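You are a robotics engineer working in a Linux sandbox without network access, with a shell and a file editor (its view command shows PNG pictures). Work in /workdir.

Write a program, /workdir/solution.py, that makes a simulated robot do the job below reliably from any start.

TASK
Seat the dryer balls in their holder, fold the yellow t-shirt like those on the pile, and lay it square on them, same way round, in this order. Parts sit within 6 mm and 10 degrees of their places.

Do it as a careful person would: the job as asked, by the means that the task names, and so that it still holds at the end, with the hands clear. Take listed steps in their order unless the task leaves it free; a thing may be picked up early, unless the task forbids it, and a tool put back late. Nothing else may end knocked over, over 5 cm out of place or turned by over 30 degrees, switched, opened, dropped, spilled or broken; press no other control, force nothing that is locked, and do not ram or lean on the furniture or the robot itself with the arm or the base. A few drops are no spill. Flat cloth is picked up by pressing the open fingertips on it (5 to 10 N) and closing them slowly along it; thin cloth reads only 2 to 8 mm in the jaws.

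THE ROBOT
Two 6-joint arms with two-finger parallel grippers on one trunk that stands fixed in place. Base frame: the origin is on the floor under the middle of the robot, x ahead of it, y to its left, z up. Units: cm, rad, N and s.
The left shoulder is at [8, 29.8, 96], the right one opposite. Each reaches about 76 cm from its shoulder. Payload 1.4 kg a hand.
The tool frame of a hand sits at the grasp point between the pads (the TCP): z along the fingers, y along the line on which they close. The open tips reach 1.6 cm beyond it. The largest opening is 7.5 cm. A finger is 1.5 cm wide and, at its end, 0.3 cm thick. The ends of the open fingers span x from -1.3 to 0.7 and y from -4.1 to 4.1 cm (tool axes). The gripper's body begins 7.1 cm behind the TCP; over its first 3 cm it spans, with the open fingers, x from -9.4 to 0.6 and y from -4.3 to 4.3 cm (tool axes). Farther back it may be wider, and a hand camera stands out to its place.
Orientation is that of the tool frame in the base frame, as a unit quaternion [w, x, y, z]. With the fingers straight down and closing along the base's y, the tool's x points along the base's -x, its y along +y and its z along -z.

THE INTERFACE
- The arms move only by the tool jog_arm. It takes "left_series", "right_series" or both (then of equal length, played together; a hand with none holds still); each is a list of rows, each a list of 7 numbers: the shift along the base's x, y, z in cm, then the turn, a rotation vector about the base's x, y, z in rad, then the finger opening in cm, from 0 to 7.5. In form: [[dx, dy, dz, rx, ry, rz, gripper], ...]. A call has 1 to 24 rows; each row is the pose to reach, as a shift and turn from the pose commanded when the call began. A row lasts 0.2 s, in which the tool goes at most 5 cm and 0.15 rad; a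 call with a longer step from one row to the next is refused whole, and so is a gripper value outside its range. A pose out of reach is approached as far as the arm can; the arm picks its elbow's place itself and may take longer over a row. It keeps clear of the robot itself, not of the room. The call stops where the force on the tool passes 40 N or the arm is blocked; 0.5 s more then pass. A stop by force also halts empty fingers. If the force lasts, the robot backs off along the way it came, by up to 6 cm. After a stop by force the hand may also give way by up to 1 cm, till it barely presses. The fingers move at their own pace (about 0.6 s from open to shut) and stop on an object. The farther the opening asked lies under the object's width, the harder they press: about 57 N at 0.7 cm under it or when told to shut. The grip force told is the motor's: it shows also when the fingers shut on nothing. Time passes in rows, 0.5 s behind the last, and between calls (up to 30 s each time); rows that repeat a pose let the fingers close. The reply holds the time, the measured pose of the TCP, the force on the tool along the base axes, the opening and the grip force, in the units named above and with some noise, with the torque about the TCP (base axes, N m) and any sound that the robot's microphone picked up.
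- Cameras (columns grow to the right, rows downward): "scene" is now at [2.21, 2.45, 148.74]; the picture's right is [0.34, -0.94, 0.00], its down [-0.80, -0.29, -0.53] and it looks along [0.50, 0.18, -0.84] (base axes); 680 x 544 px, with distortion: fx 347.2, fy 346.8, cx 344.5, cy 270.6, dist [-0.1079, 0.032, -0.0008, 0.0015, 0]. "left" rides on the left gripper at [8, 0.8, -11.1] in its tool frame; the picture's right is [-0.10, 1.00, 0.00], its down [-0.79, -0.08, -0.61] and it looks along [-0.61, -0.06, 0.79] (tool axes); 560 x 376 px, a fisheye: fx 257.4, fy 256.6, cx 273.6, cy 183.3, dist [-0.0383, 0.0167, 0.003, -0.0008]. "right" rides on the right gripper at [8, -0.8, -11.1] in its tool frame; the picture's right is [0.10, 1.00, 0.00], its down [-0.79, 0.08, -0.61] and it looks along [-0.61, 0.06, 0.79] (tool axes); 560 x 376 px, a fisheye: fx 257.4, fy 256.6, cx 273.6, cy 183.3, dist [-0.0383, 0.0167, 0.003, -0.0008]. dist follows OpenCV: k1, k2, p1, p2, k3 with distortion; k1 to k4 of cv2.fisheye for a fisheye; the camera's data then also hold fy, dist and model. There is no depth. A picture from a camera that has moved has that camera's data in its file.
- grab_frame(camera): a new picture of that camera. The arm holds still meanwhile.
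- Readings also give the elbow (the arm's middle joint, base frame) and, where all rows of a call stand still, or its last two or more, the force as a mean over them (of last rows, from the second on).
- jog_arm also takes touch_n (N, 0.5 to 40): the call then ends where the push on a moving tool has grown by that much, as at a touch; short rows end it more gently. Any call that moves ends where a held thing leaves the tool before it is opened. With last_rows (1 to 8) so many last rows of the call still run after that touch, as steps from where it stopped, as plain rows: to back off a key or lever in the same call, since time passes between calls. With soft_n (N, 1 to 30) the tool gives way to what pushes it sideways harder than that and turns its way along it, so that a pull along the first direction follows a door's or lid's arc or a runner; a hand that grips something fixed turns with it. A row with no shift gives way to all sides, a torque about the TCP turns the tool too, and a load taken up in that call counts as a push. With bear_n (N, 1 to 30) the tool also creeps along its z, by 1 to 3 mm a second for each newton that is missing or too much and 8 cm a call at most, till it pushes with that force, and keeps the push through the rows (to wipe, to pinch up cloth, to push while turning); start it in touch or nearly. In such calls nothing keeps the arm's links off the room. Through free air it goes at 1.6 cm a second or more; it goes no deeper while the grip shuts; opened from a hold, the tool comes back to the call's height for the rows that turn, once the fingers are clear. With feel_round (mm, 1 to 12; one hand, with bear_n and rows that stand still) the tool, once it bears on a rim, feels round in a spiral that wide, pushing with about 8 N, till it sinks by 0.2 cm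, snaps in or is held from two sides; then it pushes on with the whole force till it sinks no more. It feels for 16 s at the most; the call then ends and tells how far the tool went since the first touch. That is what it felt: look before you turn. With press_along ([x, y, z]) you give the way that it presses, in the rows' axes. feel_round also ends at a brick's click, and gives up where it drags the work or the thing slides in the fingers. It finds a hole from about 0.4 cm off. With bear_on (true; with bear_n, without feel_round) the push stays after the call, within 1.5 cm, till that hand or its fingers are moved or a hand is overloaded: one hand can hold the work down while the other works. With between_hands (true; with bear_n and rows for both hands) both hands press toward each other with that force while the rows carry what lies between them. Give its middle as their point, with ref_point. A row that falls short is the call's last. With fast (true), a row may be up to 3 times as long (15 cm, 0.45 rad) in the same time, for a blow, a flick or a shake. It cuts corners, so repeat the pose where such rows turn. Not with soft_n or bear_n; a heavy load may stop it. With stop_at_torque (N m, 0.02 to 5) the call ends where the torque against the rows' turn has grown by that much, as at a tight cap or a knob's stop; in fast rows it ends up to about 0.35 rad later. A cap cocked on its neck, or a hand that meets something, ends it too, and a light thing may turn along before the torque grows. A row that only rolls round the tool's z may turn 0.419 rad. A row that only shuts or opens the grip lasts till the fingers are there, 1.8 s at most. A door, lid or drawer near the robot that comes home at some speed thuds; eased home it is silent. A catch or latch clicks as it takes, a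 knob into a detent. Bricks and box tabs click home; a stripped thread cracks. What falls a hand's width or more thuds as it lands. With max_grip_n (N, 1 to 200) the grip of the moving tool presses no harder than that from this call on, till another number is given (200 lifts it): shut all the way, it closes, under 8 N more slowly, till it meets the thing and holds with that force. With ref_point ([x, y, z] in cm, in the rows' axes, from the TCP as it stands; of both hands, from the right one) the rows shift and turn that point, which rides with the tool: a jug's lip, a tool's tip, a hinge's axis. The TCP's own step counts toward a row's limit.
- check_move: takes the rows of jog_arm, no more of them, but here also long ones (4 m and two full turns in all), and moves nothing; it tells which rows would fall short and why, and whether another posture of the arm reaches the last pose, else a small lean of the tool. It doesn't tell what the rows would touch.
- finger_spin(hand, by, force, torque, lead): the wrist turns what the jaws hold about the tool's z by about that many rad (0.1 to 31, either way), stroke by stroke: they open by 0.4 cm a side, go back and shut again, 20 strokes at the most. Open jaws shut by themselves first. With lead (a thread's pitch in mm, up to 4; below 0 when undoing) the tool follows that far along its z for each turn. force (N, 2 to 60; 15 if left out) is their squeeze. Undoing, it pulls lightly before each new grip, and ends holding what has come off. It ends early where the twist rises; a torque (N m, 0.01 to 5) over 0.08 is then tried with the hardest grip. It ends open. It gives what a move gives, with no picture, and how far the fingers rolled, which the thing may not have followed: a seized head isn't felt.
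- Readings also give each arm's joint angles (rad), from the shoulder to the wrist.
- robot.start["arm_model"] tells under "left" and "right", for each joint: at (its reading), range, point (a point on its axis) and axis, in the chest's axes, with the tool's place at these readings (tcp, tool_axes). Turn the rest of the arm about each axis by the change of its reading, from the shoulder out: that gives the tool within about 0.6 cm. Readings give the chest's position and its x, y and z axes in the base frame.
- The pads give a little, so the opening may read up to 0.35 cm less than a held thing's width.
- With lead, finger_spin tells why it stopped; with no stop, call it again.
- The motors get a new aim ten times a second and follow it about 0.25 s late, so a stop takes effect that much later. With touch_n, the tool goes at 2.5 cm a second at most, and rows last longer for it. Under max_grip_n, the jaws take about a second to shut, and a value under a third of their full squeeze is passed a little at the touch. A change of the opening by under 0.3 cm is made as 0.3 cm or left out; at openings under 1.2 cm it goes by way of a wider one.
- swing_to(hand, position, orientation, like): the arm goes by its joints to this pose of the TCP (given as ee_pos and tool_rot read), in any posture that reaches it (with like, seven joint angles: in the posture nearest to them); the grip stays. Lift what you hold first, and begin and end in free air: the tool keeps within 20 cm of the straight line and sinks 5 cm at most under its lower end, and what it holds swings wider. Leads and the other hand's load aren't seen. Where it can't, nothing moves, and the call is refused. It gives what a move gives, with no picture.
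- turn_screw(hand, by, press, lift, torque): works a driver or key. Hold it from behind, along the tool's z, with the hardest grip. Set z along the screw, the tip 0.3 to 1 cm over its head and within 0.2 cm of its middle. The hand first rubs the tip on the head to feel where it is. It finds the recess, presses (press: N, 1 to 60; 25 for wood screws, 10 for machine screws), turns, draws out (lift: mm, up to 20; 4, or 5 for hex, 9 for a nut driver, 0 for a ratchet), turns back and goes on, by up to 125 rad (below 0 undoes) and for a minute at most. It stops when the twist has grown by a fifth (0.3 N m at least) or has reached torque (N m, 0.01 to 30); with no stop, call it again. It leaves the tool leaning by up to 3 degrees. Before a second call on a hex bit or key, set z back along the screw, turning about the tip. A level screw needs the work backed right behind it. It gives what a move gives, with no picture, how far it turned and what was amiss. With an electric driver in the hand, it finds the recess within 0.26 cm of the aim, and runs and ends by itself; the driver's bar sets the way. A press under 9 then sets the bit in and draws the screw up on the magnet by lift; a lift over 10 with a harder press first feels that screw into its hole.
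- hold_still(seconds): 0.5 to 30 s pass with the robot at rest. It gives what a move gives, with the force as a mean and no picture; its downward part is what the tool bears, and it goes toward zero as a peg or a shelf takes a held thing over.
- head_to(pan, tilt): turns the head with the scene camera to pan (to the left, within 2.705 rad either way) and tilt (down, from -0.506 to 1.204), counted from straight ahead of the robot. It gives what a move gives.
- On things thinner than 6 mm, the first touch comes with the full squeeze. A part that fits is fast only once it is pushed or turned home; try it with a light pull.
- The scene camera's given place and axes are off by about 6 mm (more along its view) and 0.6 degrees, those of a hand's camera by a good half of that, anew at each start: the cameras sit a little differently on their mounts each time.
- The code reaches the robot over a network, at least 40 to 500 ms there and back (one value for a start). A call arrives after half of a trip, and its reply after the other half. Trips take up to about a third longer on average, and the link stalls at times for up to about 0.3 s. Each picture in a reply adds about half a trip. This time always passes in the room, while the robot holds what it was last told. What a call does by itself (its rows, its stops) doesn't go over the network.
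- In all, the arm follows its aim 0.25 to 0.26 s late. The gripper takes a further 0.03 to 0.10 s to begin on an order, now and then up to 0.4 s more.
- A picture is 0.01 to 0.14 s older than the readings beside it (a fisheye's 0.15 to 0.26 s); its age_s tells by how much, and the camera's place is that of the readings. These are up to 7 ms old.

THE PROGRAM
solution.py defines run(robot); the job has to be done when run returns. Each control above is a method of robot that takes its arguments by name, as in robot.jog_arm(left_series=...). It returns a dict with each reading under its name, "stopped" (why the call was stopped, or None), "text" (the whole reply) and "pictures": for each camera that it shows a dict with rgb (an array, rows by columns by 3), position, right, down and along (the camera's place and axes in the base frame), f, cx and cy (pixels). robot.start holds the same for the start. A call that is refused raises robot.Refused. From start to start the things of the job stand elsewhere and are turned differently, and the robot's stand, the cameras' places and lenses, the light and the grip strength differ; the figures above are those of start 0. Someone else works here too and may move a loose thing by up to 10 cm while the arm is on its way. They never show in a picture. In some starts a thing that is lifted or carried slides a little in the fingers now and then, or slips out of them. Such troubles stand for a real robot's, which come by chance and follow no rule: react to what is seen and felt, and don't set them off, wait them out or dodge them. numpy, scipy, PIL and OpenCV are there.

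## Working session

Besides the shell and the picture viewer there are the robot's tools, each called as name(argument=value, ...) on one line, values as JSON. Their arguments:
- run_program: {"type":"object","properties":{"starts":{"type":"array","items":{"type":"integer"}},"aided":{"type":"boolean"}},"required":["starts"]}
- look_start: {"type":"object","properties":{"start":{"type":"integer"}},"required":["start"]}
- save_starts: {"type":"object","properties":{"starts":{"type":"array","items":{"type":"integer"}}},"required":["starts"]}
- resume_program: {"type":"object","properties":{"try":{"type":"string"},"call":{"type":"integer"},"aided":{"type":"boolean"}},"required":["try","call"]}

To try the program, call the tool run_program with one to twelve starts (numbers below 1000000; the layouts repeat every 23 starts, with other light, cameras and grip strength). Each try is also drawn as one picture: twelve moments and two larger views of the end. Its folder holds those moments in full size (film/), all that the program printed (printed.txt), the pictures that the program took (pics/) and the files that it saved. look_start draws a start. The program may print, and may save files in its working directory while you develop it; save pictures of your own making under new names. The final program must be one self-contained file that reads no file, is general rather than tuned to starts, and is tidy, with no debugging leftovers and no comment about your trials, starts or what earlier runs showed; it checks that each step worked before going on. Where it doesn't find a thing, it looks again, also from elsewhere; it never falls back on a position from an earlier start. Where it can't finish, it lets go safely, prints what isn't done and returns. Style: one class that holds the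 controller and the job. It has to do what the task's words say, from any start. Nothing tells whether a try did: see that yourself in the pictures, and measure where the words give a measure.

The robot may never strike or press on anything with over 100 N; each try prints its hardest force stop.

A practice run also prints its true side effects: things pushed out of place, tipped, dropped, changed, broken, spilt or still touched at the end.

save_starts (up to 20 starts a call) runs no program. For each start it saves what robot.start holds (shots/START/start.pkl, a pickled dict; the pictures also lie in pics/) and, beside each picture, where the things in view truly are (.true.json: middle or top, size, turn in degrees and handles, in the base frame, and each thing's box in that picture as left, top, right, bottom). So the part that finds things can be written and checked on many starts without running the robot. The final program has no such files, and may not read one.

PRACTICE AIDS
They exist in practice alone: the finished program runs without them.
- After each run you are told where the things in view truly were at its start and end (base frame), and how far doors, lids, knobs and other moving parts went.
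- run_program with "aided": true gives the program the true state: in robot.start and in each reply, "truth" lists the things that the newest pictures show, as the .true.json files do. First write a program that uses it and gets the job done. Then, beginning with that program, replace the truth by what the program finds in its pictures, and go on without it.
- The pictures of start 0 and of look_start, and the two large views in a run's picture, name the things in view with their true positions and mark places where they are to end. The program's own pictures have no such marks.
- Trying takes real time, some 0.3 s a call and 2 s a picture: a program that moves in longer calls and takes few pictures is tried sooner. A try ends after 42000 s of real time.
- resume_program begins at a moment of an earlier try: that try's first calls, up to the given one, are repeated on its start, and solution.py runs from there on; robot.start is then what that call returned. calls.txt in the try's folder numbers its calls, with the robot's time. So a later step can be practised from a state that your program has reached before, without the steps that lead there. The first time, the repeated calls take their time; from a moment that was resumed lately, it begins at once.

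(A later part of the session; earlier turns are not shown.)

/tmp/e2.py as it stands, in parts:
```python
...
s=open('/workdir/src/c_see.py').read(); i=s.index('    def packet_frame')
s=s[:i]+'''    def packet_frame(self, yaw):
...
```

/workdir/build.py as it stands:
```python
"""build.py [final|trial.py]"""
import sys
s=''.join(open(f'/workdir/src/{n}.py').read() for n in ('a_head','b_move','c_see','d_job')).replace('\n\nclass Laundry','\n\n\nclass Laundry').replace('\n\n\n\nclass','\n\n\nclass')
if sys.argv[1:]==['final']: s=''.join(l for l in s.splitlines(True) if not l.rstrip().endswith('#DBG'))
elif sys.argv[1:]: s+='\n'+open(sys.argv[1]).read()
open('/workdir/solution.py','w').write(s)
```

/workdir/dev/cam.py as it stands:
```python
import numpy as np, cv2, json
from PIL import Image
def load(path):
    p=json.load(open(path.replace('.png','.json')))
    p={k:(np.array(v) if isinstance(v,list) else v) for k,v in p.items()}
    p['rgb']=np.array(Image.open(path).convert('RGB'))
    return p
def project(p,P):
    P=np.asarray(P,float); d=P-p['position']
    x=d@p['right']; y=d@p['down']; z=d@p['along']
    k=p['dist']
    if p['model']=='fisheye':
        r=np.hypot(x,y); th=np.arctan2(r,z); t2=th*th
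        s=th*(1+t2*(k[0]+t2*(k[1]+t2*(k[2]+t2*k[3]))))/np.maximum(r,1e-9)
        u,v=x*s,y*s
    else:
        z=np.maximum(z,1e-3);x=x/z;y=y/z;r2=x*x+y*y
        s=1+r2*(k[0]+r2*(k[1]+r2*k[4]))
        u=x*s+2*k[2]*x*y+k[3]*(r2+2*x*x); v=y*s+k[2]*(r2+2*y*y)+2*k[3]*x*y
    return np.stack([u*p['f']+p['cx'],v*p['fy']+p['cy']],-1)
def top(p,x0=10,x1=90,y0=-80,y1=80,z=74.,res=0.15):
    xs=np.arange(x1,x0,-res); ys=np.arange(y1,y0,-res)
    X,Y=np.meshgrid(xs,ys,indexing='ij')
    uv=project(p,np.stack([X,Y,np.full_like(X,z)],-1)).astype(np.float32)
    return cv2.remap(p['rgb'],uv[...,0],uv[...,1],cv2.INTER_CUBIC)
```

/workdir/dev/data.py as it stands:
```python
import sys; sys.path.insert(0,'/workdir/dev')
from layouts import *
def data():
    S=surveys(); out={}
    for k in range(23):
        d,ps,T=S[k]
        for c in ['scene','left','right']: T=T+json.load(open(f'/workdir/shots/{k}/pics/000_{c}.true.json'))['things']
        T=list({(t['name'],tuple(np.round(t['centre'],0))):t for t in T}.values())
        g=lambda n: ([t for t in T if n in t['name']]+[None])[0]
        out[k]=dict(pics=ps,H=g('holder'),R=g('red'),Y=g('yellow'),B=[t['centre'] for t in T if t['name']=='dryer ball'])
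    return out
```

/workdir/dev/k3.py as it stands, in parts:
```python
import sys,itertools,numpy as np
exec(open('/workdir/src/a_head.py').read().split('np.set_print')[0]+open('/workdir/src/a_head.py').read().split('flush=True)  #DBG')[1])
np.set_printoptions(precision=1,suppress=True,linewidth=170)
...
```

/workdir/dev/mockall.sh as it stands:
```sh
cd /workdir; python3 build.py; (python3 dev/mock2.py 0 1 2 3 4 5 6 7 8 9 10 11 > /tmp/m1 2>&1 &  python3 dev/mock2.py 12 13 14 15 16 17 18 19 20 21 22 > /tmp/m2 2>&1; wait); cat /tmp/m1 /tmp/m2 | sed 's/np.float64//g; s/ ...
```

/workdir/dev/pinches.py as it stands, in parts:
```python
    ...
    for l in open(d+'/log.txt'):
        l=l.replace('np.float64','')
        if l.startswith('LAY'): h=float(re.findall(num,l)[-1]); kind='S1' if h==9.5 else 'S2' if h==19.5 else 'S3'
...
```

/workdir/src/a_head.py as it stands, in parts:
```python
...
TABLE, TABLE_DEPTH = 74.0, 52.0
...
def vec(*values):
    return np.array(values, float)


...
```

```bash
cd /workdir; cat > dev/rep.py <<'E'
def rep(f,a,b):
    p='/workdir/src/'+f+'.py'; s=open(p).read()
    assert s.count(a)==1,(f,a,s.count(a))
    open(p,'w').write(s.replace(a,b))
E
python3 - <<'E'
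import sys; sys.path.insert(0,'/workdir/dev')
from rep import rep
rep('b_move',"""                low = np.maximum(0, 1.2 - vec(*map(self.headroom, tips, rots)))
""","""                low = np.maximum(0, 1.2 + 0.8 * (tips[:, 2] < TABLE + 1.5) - vec(*map(self.headroom, tips, rots)))
""")
rep('b_move',"40 * low[1] + 12 * low.max()","25 * low[1] + 20 * low.max()")
E
bash dev/mockall.sh; V=1 python3 dev/mock2.py 0 22 >/tmp/v.txt; grep -E -B1 '^(SLIDE)' /tmp/v.txt | cut -c1-150; V=1 python3 dev/mock2.py 2 5 15 8 | grep -E 'tow|=='
```

```text
 0;
 1;
 2;
 3;
 4;
 5;
 6;
 7;
 8;
 9;
 10;
 11;
 12; fold_sideleft stance [(-2, 43, 53), (45, 36, 36)] gap 5.7 cost 116.9;
 13;
 14;
 15;
 16;
 17;
 18;
 19;
 20;
 21;
 22;  stance [(-50, 36, 36), (60, 20, 31)] gap 5.04 cost 76.04
SLIDE {'left': array([52.1, 11.2]), 'right': array([53.1, -0.4])} [5.  0.5]
--
  stance [(23, 28, 37), (-44, 20, 20)] gap 4.13 cost 67.13
SLIDE {'right': array([61.6, -6. ]), 'left': array([38.5, -1.9])} [0.  5.5]
--
  stance [(-50, 20, 23), (60, 36, 36)] gap 5.02 cost 67.84
SLIDE {'left': array([53.1,  5.6]), 'right': array([54.1, -6. ])} [4.2 0.4]
== 2
  tow bend 10 0.4 ok True len 68.25 max x 71.26 r 67.66
== 5
  tow bend 4 0.24 ok True len 63.43 max x 73.08 r 68.06
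== 15
  tow bend 4 0.4 ok True len 61.78 max x 66.8 r 63.7
== 8
  tow bend 4 0.4 ok True len 65.55 max x 52.52 r 53.4
```

run_program(starts=[460,462,463,464,466,467,468,469,470,474,477,481], aided=true)

```text
start 460: the program ran to its end; ended at 372 s after 168 calls; force stops 0; side effects: none; picture: runs/047_start460/film.png
truly, at the start (base frame, cm): ball holder middle [43.7, 38.6, 75.0], turned -175.0 degrees; dryer ball middle [56.1, 23.4, 76.3], turned 77.0 degrees; dryer ball middle [56.7, 31.7, 76.3], turned 122.0 degrees; dryer ball middle [39.9, -7.6, 76.3], turned 85.0 degrees; yellow t-shirt middle [54.4, -0.3, 76.4], its own corners (two of the hem, then the upper outer ends) [[53.0, 2.1, 74.2], [49.4, 7.1, 74.3], [51.6, 7.7, 74.4], [59.3, -5.5, 74.1]], the middle of its top edge [56.6, 11.5, 74.2], 26% lying open; folded red t-shirt middle [59.0, -22.0, 77.0], turned -113.0 degrees; folded teal t-shirt middle [58.9, -22.9, 75.0], turned -116.0 degrees
truly, at the end (base frame, cm): ball holder middle [43.7, 38.6, 75.0], turned -175.0 degrees; dryer ball middle [43.9, 38.3, 76.9], turned 160.0 degrees; dryer ball middle [44.0, 32.6, 77.0], turned 70.0 degrees; dryer ball middle [43.4, 44.8, 76.9], turned -167.0 degrees; yellow t-shirt middle [57.7, -22.6, 79.3], its own corners (two of the hem, then the upper outer ends) [[68.4, -23.8, 79.1], [64.4, -30.1, 79.1], [55.7, -29.1, 79.0], [55.6, -17.9, 79.3]], the middle of its top edge [65.5, -25.4, 78.6], 27% lying open
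Done.

start 462: the program ran to its end; ended at 487 s after 221 calls; force stops 0; side effects: none; picture: runs/047_start462/film.png
truly, at the start (base frame, cm): ball holder middle [49.6, 23.3, 75.0], turned -36.0 degrees; dryer ball middle [50.0, -5.3, 76.3], turned 62.0 degrees; dryer ball middle [37.8, 4.1, 76.3], turned 170.0 degrees; dryer ball middle [41.6, -15.1, 76.3], turned 166.0 degrees; yellow t-shirt middle [57.6, -24.0, 76.4], its own corners (two of the hem, then the upper outer ends) [[56.2, -21.6, 74.2], [52.6, -16.6, 74.3], [54.8, -16.0, 74.4], [62.5, -29.3, 74.1]], the middle of its top edge [60.0, -12.3, 74.2], 26% lying open
truly, at the end (base frame, cm): ball holder middle [49.6, 23.3, 75.0], turned -36.0 degrees; dryer ball middle [49.2, 23.4, 76.9], turned 125.0 degrees; dryer ball middle [53.5, 28.7, 76.9], turned -130.0 degrees; dryer ball middle [46.1, 18.4, 77.0], turned -114.0 degrees; yellow t-shirt middle [61.1, -55.1, 79.4], its own corners (two of the hem, then the upper outer ends) [[68.6, -54.2, 79.1], [66.9, -59.3, 79.3], [64.8, -50.6, 78.9], [66.2, -55.9, 79.7]], the middle of its top edge [70.9, -56.4, 78.2], 27% lying open
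Done.

start 463: the program ran to its end; ended at 345 s after 176 calls; force stops 0; side effects: none; picture: runs/047_start463/film.png
truly, at the start (base frame, cm): ball holder middle [53.6, 25.4, 75.0], turned -124.0 degrees; dryer ball middle [59.9, 0.9, 76.3], turned -140.0 degrees; dryer ball middle [50.2, 3.8, 76.3], turned 8.0 degrees; dryer ball middle [45.0, -27.5, 76.3], turned 131.0 degrees; yellow t-shirt middle [52.9, -17.7, 76.4], its own corners (two of the hem, then the upper outer ends) [[51.9, -15.1, 74.2], [49.2, -9.5, 74.3], [51.4, -9.3, 74.4], [56.9, -23.6, 74.1]], the middle of its top edge [57.1, -6.4, 74.2], 26% lying open
truly, at the end (base frame, cm): ball holder middle [53.6, 25.4, 75.0], turned -124.0 degrees; dryer ball middle [53.6, 25.8, 77.0], turned -122.0 degrees; dryer ball middle [59.2, 21.4, 76.9], turned 26.0 degrees; dryer ball middle [48.6, 28.6, 76.9], turned -170.0 degrees; yellow t-shirt middle [50.6, -55.0, 79.4], its own corners (two of the hem, then the upper outer ends) [[57.3, -53.6, 79.0], [55.8, -58.8, 78.9], [55.8, -52.7, 79.1], [55.5, -55.2, 79.6]], the middle of its top edge [60.8, -55.8, 78.3], 27% lying open
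Done.

start 464: the program ran to its end; ended at 384 s after 177 calls; force stops 0; side effects: none; picture: runs/047_start464/film.png
truly, at the start (base frame, cm): ball holder middle [47.6, 15.2, 75.0], turned 102.0 degrees; dryer ball middle [42.4, 30.0, 76.3], turned -83.0 degrees; dryer ball middle [28.1, -3.8, 76.3], turned 72.0 degrees; dryer ball middle [45.6, -28.6, 76.3], turned 142.0 degrees; yellow t-shirt middle [42.8, -9.7, 76.4], its own corners (two of the hem, then the upper outer ends) [[41.2, -7.5, 74.2], [37.0, -2.9, 74.3], [39.2, -2.0, 74.4], [48.3, -14.3, 74.1]], the middle of its top edge [43.8, 2.3, 74.2], 26% lying open
truly, at the end (base frame, cm): ball holder middle [47.6, 15.2, 75.0], turned 102.0 degrees; dryer ball middle [53.9, 16.5, 77.0], turned -81.0 degrees; dryer ball middle [47.8, 14.8, 76.9], turned 108.0 degrees; dryer ball middle [41.4, 13.5, 76.9], turned -138.0 degrees; yellow t-shirt middle [49.2, -57.1, 79.6], its own corners (two of the hem, then the upper outer ends) [[54.3, -48.8, 79.1], [57.6, -54.8, 79.3], [47.6, -59.6, 78.9], [50.6, -55.3, 79.7]], the middle of its top edge [55.9, -52.4, 78.8], 26% lying open
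Done.

start 466: the program ran to its end; ended at 299 s after 161 calls; force stops 0; side effects: none; picture: runs/047_start466/film.png
truly, at the start (base frame, cm): ball holder middle [43.5, 30.4, 75.0], turned -22.0 degrees; dryer ball middle [53.6, 14.6, 76.3], turned -42.0 degrees; dryer ball middle [37.3, 13.4, 76.3], turned -91.0 degrees; dryer ball middle [43.4, -32.1, 76.3], turned -60.0 degrees; yellow t-shirt middle [49.7, -7.2, 76.4], its own corners (two of the hem, then the upper outer ends) [[47.6, -5.4, 74.2], [42.7, -1.7, 74.3], [44.6, -0.4, 74.4], [56.0, -10.8, 74.1]], the middle of its top edge [48.4, 4.7, 74.2], 26% lying open
truly, at the end (base frame, cm): ball holder middle [43.5, 30.4, 75.0], turned -22.0 degrees; dryer ball middle [43.5, 30.3, 76.9], turned 7.0 degrees; dryer ball middle [46.2, 36.4, 76.9], turned -32.0 degrees; dryer ball middle [41.5, 24.5, 76.9], turned 66.0 degrees; yellow t-shirt middle [53.3, -50.0, 79.4], its own corners (two of the hem, then the upper outer ends) [[59.0, -45.0, 79.3], [60.5, -51.4, 79.1], [56.2, -54.8, 79.0], [53.4, -46.5, 79.1]], the middle of its top edge [62.9, -47.4, 78.2], 28% lying open
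Done.

start 467: the program ran to its end; ended at 381 s after 197 calls; force stops 0; side effects: none; picture: runs/047_start467/film.png
truly, at the start (base frame, cm): ball holder middle [38.6, 32.9, 75.0], turned -94.0 degrees; dryer ball middle [36.4, 8.0, 76.3], turned 66.0 degrees; dryer ball middle [26.4, -9.2, 76.3], turned 34.0 degrees; dryer ball middle [39.4, -36.5, 76.3], turned 66.0 degrees; yellow t-shirt middle [44.9, -20.0, 76.4], its own corners (two of the hem, then the upper outer ends) [[43.3, -17.8, 74.2], [39.2, -13.1, 74.3], [41.4, -12.4, 74.4], [50.3, -24.8, 74.1]], the middle of its top edge [46.1, -8.1, 74.2], 27% lying open
truly, at the end (base frame, cm): ball holder middle [38.6, 32.9, 75.0], turned -94.0 degrees; dryer ball middle [45.4, 32.3, 76.9], turned 106.0 degrees; dryer ball middle [39.0, 33.0, 76.9], turned 103.0 degrees; dryer ball middle [32.5, 33.4, 76.9], turned -170.0 degrees; yellow t-shirt middle [42.2, -54.3, 79.6], its own corners (two of the hem, then the upper outer ends) [[50.3, -50.8, 79.2], [48.0, -55.0, 79.2], [42.3, -60.0, 79.0], [42.0, -54.6, 78.5]], the middle of its top edge [51.5, -52.3, 78.8], 26% lying open; folded red t-shirt middle [44.1, -52.0, 77.0], turned -86.0 degrees; folded teal t-shirt middle [44.8, -52.6, 75.0], turned -89.0 degrees
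Done.

start 468: the program ran to its end; ended at 437 s after 209 calls; force stops 0; side effects: none; picture: runs/047_start468/film.png
truly, at the start (base frame, cm): ball holder middle [37.1, 14.8, 75.0], turned 179.0 degrees; dryer ball middle [55.8, 8.0, 76.3], turned -152.0 degrees; dryer ball middle [33.5, -13.9, 76.3], turned -160.0 degrees; dryer ball middle [34.8, -27.2, 76.3], turned 71.0 degrees; yellow t-shirt middle [51.3, -34.2, 76.4], its own corners (two of the hem, then the upper outer ends) [[49.9, -31.8, 74.2], [46.3, -26.8, 74.3], [48.5, -26.2, 74.4], [56.2, -39.4, 74.1]], the middle of its top edge [53.5, -22.4, 74.2], 26% lying open
truly, at the end (base frame, cm): ball holder middle [37.1, 14.8, 75.0], turned 179.0 degrees; dryer ball middle [37.0, 15.1, 77.0], turned 173.0 degrees; dryer ball middle [36.6, 8.2, 76.9], turned -158.0 degrees; dryer ball middle [37.5, 21.6, 77.0], turned 108.0 degrees; yellow t-shirt middle [40.1, -67.8, 79.3], its own corners (two of the hem, then the upper outer ends) [[52.6, -59.3, 76.9], [46.9, -69.1, 78.8], [47.3, -74.0, 79.5], [37.0, -70.1, 79.5]], the middle of its top edge [48.8, -65.2, 80.1], 31% lying open; folded red t-shirt middle [41.6, -67.1, 77.0], turned -95.0 degrees
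Done.

start 469: the program ran to its end; ended at 362 s after 183 calls; force stops 0; side effects: none; picture: runs/047_start469/film.png
truly, at the start (base frame, cm): ball holder middle [58.5, 21.0, 75.0], turned 5.0 degrees; dryer ball middle [47.0, 15.9, 76.3], turned 118.0 degrees; dryer ball middle [48.9, 35.6, 76.3], turned 88.0 degrees; dryer ball middle [45.0, 1.5, 76.3], turned 32.0 degrees; yellow t-shirt middle [60.2, -11.7, 76.4], its own corners (two of the hem, then the upper outer ends) [[59.0, -9.2, 74.2], [55.9, -3.9, 74.3], [58.1, -3.5, 74.4], [64.6, -17.4, 74.1]], the middle of its top edge [63.5, -0.2, 74.2], 26% lying open
truly, at the end (base frame, cm): ball holder middle [58.4, 20.9, 75.0], turned 5.0 degrees; dryer ball middle [59.0, 14.6, 77.0], turned 90.0 degrees; dryer ball middle [58.1, 21.2, 77.0], turned 37.0 degrees; dryer ball middle [57.4, 27.4, 77.0], turned 27.0 degrees; yellow t-shirt middle [55.3, -41.8, 79.4], its own corners (two of the hem, then the upper outer ends) [[61.8, -35.5, 79.7], [63.1, -43.4, 79.6], [60.3, -46.9, 79.6], [58.5, -41.8, 78.9]], the middle of its top edge [63.6, -38.0, 79.0], 28% lying open
Done.

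start 470: the program ran to its end; ended at 312 s after 163 calls; force stops 0; side effects: none; picture: runs/047_start470/film.png
truly, at the start (base frame, cm): ball holder middle [34.2, 61.7, 75.0], turned 10.0 degrees; dryer ball middle [46.9, 40.7, 76.3], turned 149.0 degrees; dryer ball middle [35.7, 27.8, 76.3], turned 156.0 degrees; dryer ball middle [33.1, 0.3, 76.3], turned 122.0 degrees; yellow t-shirt middle [44.5, 13.8, 76.4], its own corners (two of the hem, then the upper outer ends) [[42.3, 15.5, 74.2], [37.3, 19.1, 74.3], [39.2, 20.4, 74.4], [50.8, 10.4, 74.1]], the middle of its top edge [42.8, 25.6, 74.2], 26% lying open; folded red t-shirt middle [41.8, -24.9, 77.0], turned -106.0 degrees; folded teal t-shirt middle [41.9, -25.7, 75.0], turned -109.0 degrees
truly, at the end (base frame, cm): ball holder middle [34.2, 61.7, 75.0], turned 10.0 degrees; dryer ball middle [35.7, 55.5, 76.9], turned -159.0 degrees; dryer ball middle [33.5, 68.2, 77.0], turned -133.0 degrees; dryer ball middle [34.6, 61.5, 76.9], turned -126.0 degrees; yellow t-shirt middle [41.0, -26.1, 79.5], its own corners (two of the hem, then the upper outer ends) [[47.3, -24.6, 79.1], [47.0, -30.7, 79.1], [44.6, -27.8, 79.7], [43.3, -29.4, 78.9]], the middle of its top edge [51.1, -26.7, 78.2], 27% lying open; folded red t-shirt middle [41.8, -24.9, 77.0], turned -106.0 degrees; folded teal t-shirt middle [41.9, -25.7, 75.0], turned -109.0 degrees
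Done.

start 474: the program ran to its end; ended at 316 s after 161 calls; force stops 0; side effects: none; picture: runs/047_start474/film.png
truly, at the start (base frame, cm): ball holder middle [55.8, 51.6, 75.0], turned -50.0 degrees; dryer ball middle [46.0, 35.5, 76.3], turned -163.0 degrees; dryer ball middle [54.8, 30.3, 76.3], turned 37.0 degrees; dryer ball middle [38.5, -1.4, 76.3], turned 133.0 degrees; yellow t-shirt middle [54.0, 3.4, 76.4], its own corners (two of the hem, then the upper outer ends) [[51.8, 5.2, 74.2], [46.7, 8.6, 74.3], [48.5, 9.9, 74.4], [60.5, 0.3, 74.1]], the middle of its top edge [51.9, 15.2, 74.2], 26% lying open; folded red t-shirt middle [47.1, -32.6, 77.0], turned -74.0 degrees
truly, at the end (base frame, cm): ball holder middle [55.8, 51.6, 75.0], turned -50.0 degrees; dryer ball middle [60.5, 55.2, 77.0], turned -170.0 degrees; dryer ball middle [50.6, 47.2, 77.0], turned 60.0 degrees; dryer ball middle [56.2, 51.8, 77.1], turned -162.0 degrees; yellow t-shirt middle [44.9, -32.6, 79.4], its own corners (two of the hem, then the upper outer ends) [[51.2, -27.0, 79.1], [52.7, -34.6, 79.0], [49.6, -35.1, 79.0], [46.3, -27.5, 79.8]], the middle of its top edge [54.2, -29.0, 78.2], 27% lying open; folded red t-shirt middle [47.0, -32.6, 77.0], turned -74.0 degrees; folded teal t-shirt middle [47.8, -32.7, 75.0], turned -77.0 degrees
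Done.

start 477: the program ran to its end; ended at 353 s after 179 calls; force stops 0; side effects: none; picture: runs/047_start477/film.png
truly, at the start (base frame, cm): ball holder middle [57.8, 27.0, 75.0], turned 88.0 degrees; dryer ball middle [38.3, -1.8, 76.3], turned -165.0 degrees; dryer ball middle [33.6, -12.8, 76.3], turned 135.0 degrees; dryer ball middle [35.8, -39.4, 76.3], turned -76.0 degrees; yellow t-shirt middle [51.7, -12.7, 76.4], its own corners (two of the hem, then the upper outer ends) [[50.1, -10.4, 74.2], [46.3, -5.5, 74.3], [48.5, -4.8, 74.4], [56.8, -17.7, 74.1]], the middle of its top edge [53.4, -0.8, 74.2], 26% lying open
truly, at the end (base frame, cm): ball holder middle [57.8, 27.0, 75.0], turned 88.0 degrees; dryer ball middle [64.3, 26.9, 77.0], turned -118.0 degrees; dryer ball middle [57.4, 27.3, 77.1], turned -164.0 degrees; dryer ball middle [51.2, 27.4, 77.0], turned 38.0 degrees; yellow t-shirt middle [38.7, -60.1, 79.4], its own corners (two of the hem, then the upper outer ends) [[47.5, -56.3, 78.9], [45.3, -61.5, 78.9], [43.3, -65.0, 79.0], [37.6, -58.4, 78.5]], the middle of its top edge [48.2, -61.1, 78.2], 27% lying open; folded red t-shirt middle [40.1, -59.0, 77.0], turned -88.0 degrees; folded teal t-shirt middle [40.8, -59.6, 75.0], turned -91.0 degrees
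Done.

start 481: the program ran to its end; ended at 376 s after 190 calls; force stops 0; side effects: none; picture: runs/047_start481/film.png
truly, at the start (base frame, cm): ball holder middle [56.8, 26.1, 75.0], turned 6.0 degrees; dryer ball middle [47.6, 3.5, 76.3], turned 20.0 degrees; dryer ball middle [53.1, -6.4, 76.3], turned 97.0 degrees; dryer ball middle [41.2, -32.4, 76.3], turned -66.0 degrees; yellow t-shirt middle [57.5, -27.0, 76.4], its own corners (two of the hem, then the upper outer ends) [[56.7, -24.4, 74.2], [54.5, -18.6, 74.3], [56.8, -18.6, 74.4], [61.0, -33.3, 74.1]], the middle of its top edge [62.7, -16.2, 74.2], 26% lying open; folded red t-shirt middle [54.1, -52.7, 77.0], turned -93.0 degrees; folded teal t-shirt middle [54.6, -53.4, 75.0], turned -95.0 degrees
truly, at the end (base frame, cm): ball holder middle [56.8, 26.0, 75.0], turned 6.0 degrees; dryer ball middle [57.8, 19.5, 77.1], turned 9.0 degrees; dryer ball middle [56.4, 26.3, 77.0], turned 102.0 degrees; dryer ball middle [56.4, 32.6, 77.0], turned -22.0 degrees; yellow t-shirt middle [52.3, -52.5, 79.4], its own corners (two of the hem, then the upper outer ends) [[62.0, -52.1, 79.3], [60.1, -55.8, 79.0], [50.1, -56.8, 78.9], [53.3, -51.9, 78.5]], the middle of its top edge [61.2, -51.8, 79.6], 26% lying open
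Done.
```

```bash
cd /workdir; ls runs | tail -14; S=380 C=6 D=32 P='[-1]' Z=79.5 python3 dev/ends.py 047; grep -H RESULT runs/047*/log.txt
```

```text
046_start456
046_start459
047_start460
047_start462
047_start463
047_start464
047_start466
047_start467
047_start468
047_start469
047_start470
047_start474
047_start477
047_start481
runs/047_start460/log.txt:RESULT [-0.2 -1. ] -4.8 19.38 17.71
runs/047_start462/log.txt:RESULT [-1.1  0.3] -1.96 21.73 16.44
runs/047_start463/log.txt:RESULT [ 0.3 -0.6] -0.35 21.82 18.2
runs/047_start464/log.txt:RESULT [-0.2 -1. ] -0.85 19.31 18.52
runs/047_start466/log.txt:RESULT [-0.8  0.4] 1.64 20.33 18.17
runs/047_start467/log.txt:RESULT [-1.  -2.3] 0.68 20.01 17.73
runs/047_start468/log.txt:RESULT [-0.5  0.3] 2.52 20.06 22.26
runs/047_start469/log.txt:RESULT [-0.7 -0.6] -6.91 19.74 19.77
runs/047_start470/log.txt:RESULT [ 0.2 -1.1] 2.29 20.62 16.32
runs/047_start474/log.txt:RESULT [-1.1  1.1] 1.04 20.67 18.24
runs/047_start477/log.txt:RESULT [-0.8 -1. ] -9.51 20.8 18.85
runs/047_start481/log.txt:RESULT [-0.9 -0. ] 0.75 20.65 18.01
```

View /tmp/a.png

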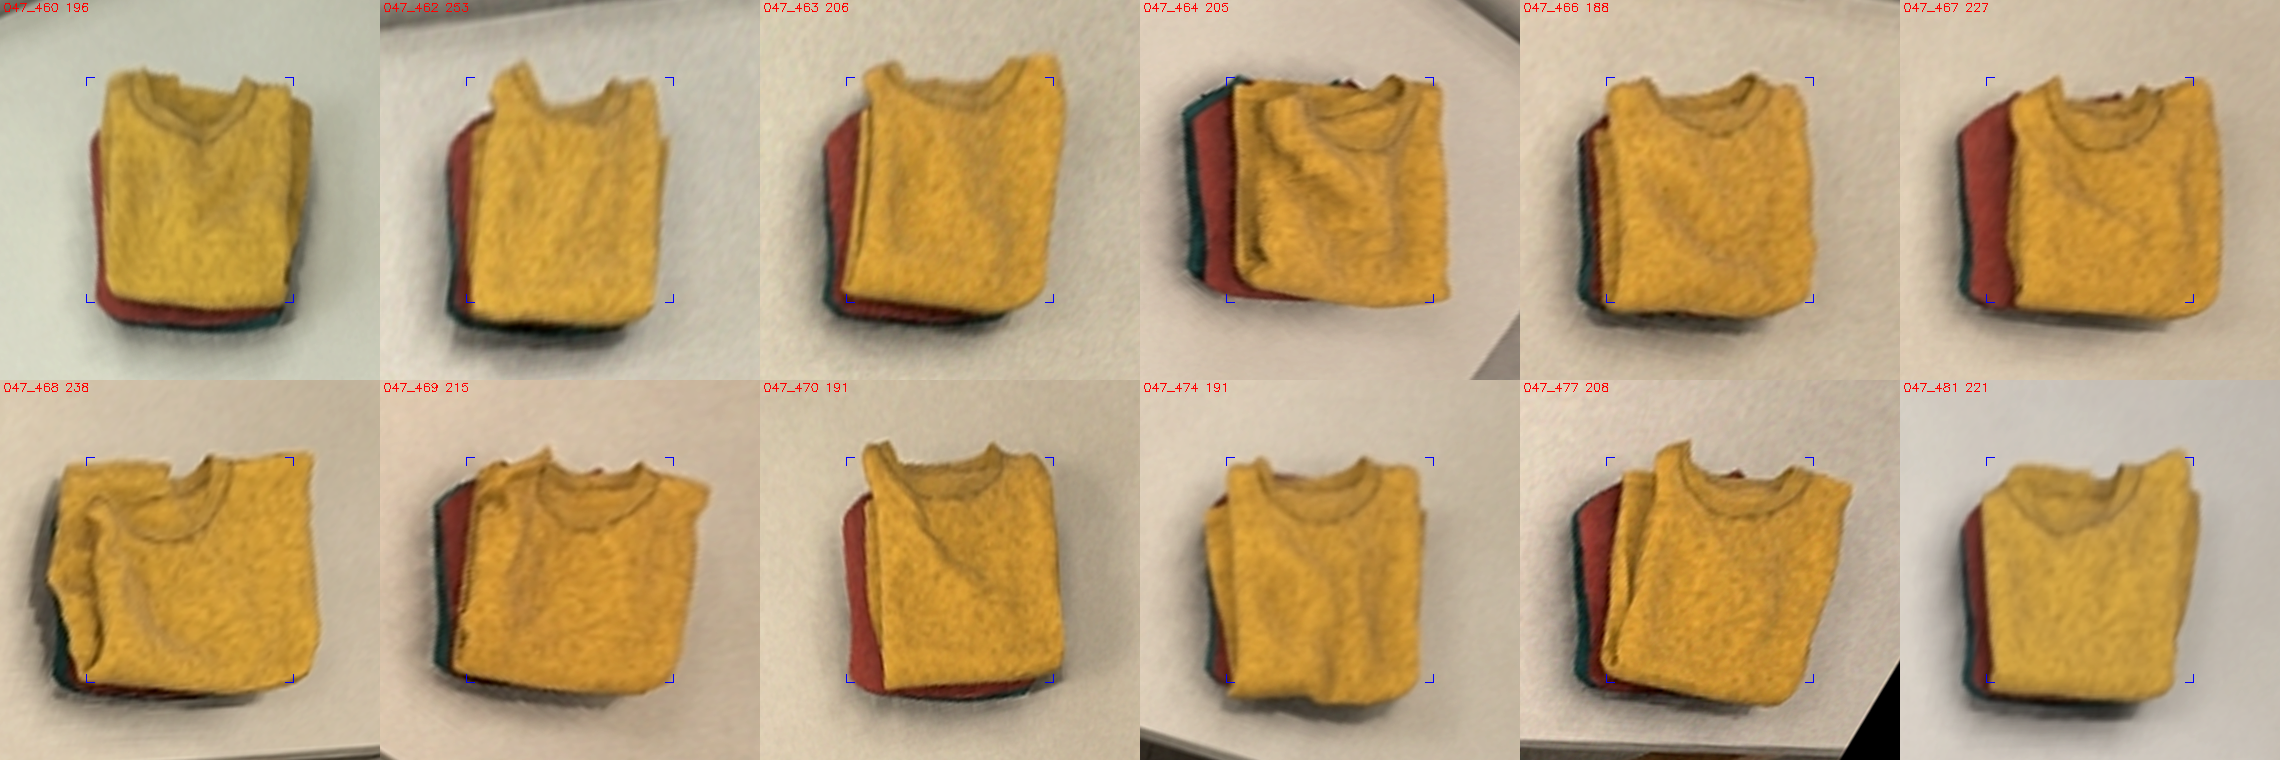

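```bash
cd /workdir; python3 dev/land.py 047 | cut -c1-220; S=300 C=4 python3 dev/packs.py 047
```

```text
Traceback (most recent call last):
  File "/workdir/dev/land.py", line 8, in <module>
    dr=re.findall(r'turn (\S+) lift',L)[-1]; tow=re.findall(r'tow bend (\S+) ok (\S+) len (\S+)',L)[-1]
                                                 ~~~~~~~~~~~~~~~~~~~~~~~~~~~~~~~~~~~~~~~~~~~~~~~~~~^^^^
IndexError: list index out of range
```

View /tmp/a.png

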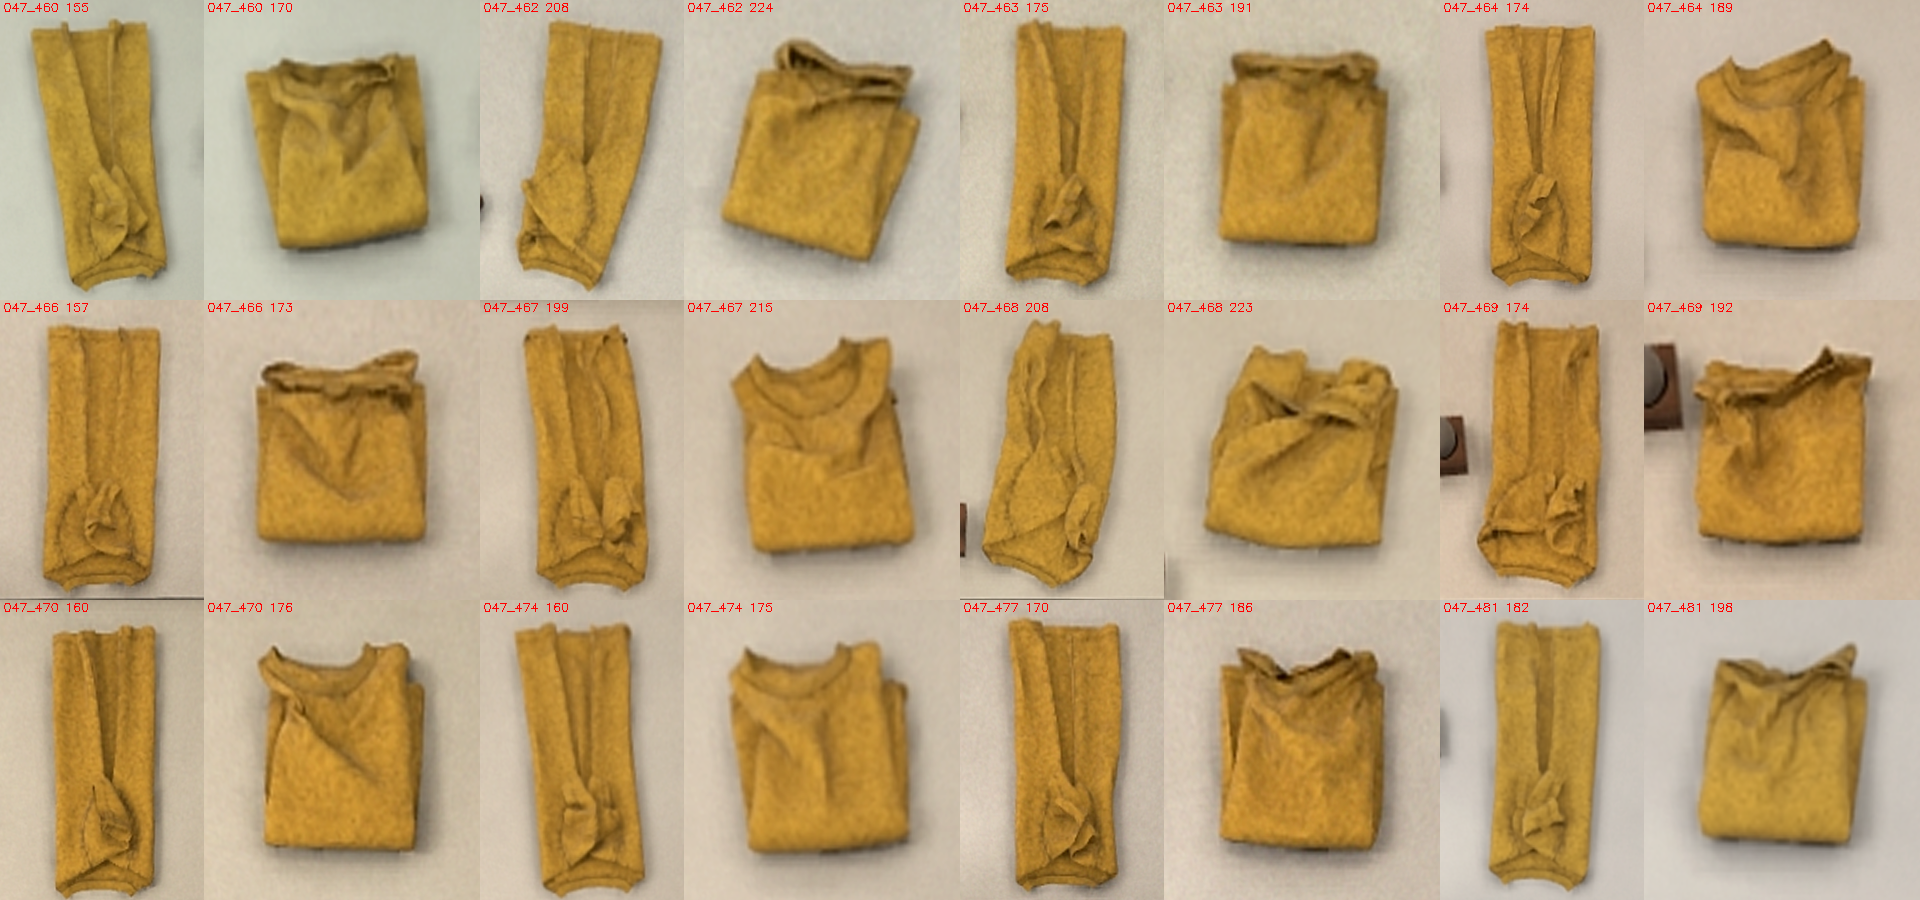

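```bash
cd /workdir; cat dev/land.py; sed -i 's/tow bend (\\S+) ok/tow bend (\\S+ \\S+) ok/' dev/land.py; python3 dev/land.py 047 | cut -c1-220
```

```text
"""true landing of the packet in the pile's frame"""
import sys,glob,re,ast,numpy as np
np.set_printoptions(precision=1,suppress=True,linewidth=200)
for d in sorted(glob.glob(f'/workdir/runs/{sys.argv[1]}_*')):
    L=open(d+'/log.txt').read()
    if 'WATCH' not in L: continue
    st=int(d.split('start')[1]); sv=re.findall(r'pile \[ *(\S+) +(\S+?) *\] (\S+)',L)[-1]
    dr=re.findall(r'turn (\S+) lift',L)[-1]; tow=re.findall(r'tow bend (\S+) ok (\S+) len (\S+)',L)[-1]
    W=re.findall(r'(WATCH|RESULT) \[ *(\S+) +(\S+?) *\] (\S+) (\S+) (\S+)',L)
    print(st,'L%d'%(st%23),sv,'turn',dr,'bend',round(float(tow[0])),tow[1],round(float(tow[2])))
    print('    est  ',' | '.join(f'{w[1]},{w[2]} x{(float(w[2])-float(w[1]))*.707:.1f} {float(w[3]):.0f}d {float(w[4]):.1f}x{float(w[5]):.1f}' for w in W))
    T=ast.literal_eval('['+[l for l in L.splitlines() if l.startswith('LOOK')][-1].split('[',1)[1])
    y=[t for t in T if 'neck' in t and 'lies_open' in t]; r=[t for t in T if 'size' in t]
    if y and r:
        y=y[0]; r=r[0]; a=np.radians(r['yaw']+90); R=np.array([[np.cos(a),np.sin(a)],[-np.sin(a),np.cos(a)]])
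        f=lambda p:(np.array(p)[...,:2]-r['centre'][:2])@R.T
        print('    true ',str(f(y['corners'])).replace('\n',''),'neck',f(y['neck']),'c',f(y['centre']),'top',round(y['top_z']-78.1,1),y['lies_open'],'dyaw',round(r['yaw']+90-float(sv[2]),1))Traceback (most recent call last):
  File "/workdir/dev/land.py", line 10, in <module>
    print(st,'L%d'%(st%23),sv,'turn',dr,'bend',round(float(tow[0])),tow[1],round(float(tow[2])))
                                                     ~~~~~^^^^^^^^
ValueError: could not convert string to float: '4 0.4'
```

```bash
cd /workdir; python3 dev/sides.py 047_start468 047_start469 047_start462 047_start467; grep -E '^(LANE|SIDE|SLIDE|STROKE|LAY|  more|  excess|  body)' runs/047_start468/log.txt | sed 's/np.float64//g; s/array//g; s/\([0-9]\.[0-9][0-9]\)[0-9]*/\1/g' | cut -c1-150
```

```text
LANE -20.0 gap 0.75 hem 60.0 edge 27.0 reach 64.81
LAY [([41.6, -8.2]), ([ 33.4, -25.4])] ((9.5), (-9.5))
LAY [([ 30.2, -10.2]), ([ 47.2, -37.8])] [ 19.5 -19.5]
LAY [([53.6, -4.6]), ([ 56. , -27.8])] ((11.86), (-11.86))
  body [ 60.8 -20.8] 183.24 misfit 0.3 37.12
STROKE left extent 18.22 len 14
  body [ 60.7 -20.8] 182.68 misfit 0.27 37.12
STROKE right extent 17.64 len 15
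  body [ 60.3 -23.5] 179.77 misfit 0.19 37.12
STROKE right extent 16.21 len 17
  body [ 58.5 -29.7] 173.22 misfit 0.19 37.12
  body [ 58.5 -29.7] 173.22 misfit 0.19 37.12
SIDE left left 11.26 12.24 6.04 r 62.98
SIDE left right 26.13 22.15 -0.35 r 38.7
  more {'left': (0.0), 'right': (1.83)} {'left': (7.8), 'right': (7.8)}
  more {'left': (0.0), 'right': (0.14)} {'left': (7.8), 'right': (7.8)}
  excess {'left': (5.93), 'right': (0.60)}
SIDE left left 5.75 11.68 5.48 r 67.6
  more {'left': (0.86)} {'left': (7.8)}
  more {'left': (0.0)} {'left': (7.8)}
  excess {'left': (-0.17)}
  body [ 58.7 -29.9] 171.42 misfit 0.22 37.12
SLIDE {'right': ([ 53.6, -30.2]), 'left': ([ 31.6, -21.8])} [ 0. 19.]
  body [ 59.4 -10.5] 174.37 misfit 0.26 37.12
SIDE right right 1.6 11.87 5.67 r 51.2
SIDE right left 28.51 14.12 7.68 r 56.92
  more {'right': (3.60), 'left': (4.0)} {'right': (7.41), 'left': (7.09)}
  more {'right': (0.0), 'left': (0.16)} {'right': (7.41), 'left': (7.09)}
  excess {'right': (-0.42), 'left': (0.66)}
SLIDE {'left': ([47.4, -3.1]), 'right': ([ 45.6, -14.5])} [ 6.4 -1. ]
```

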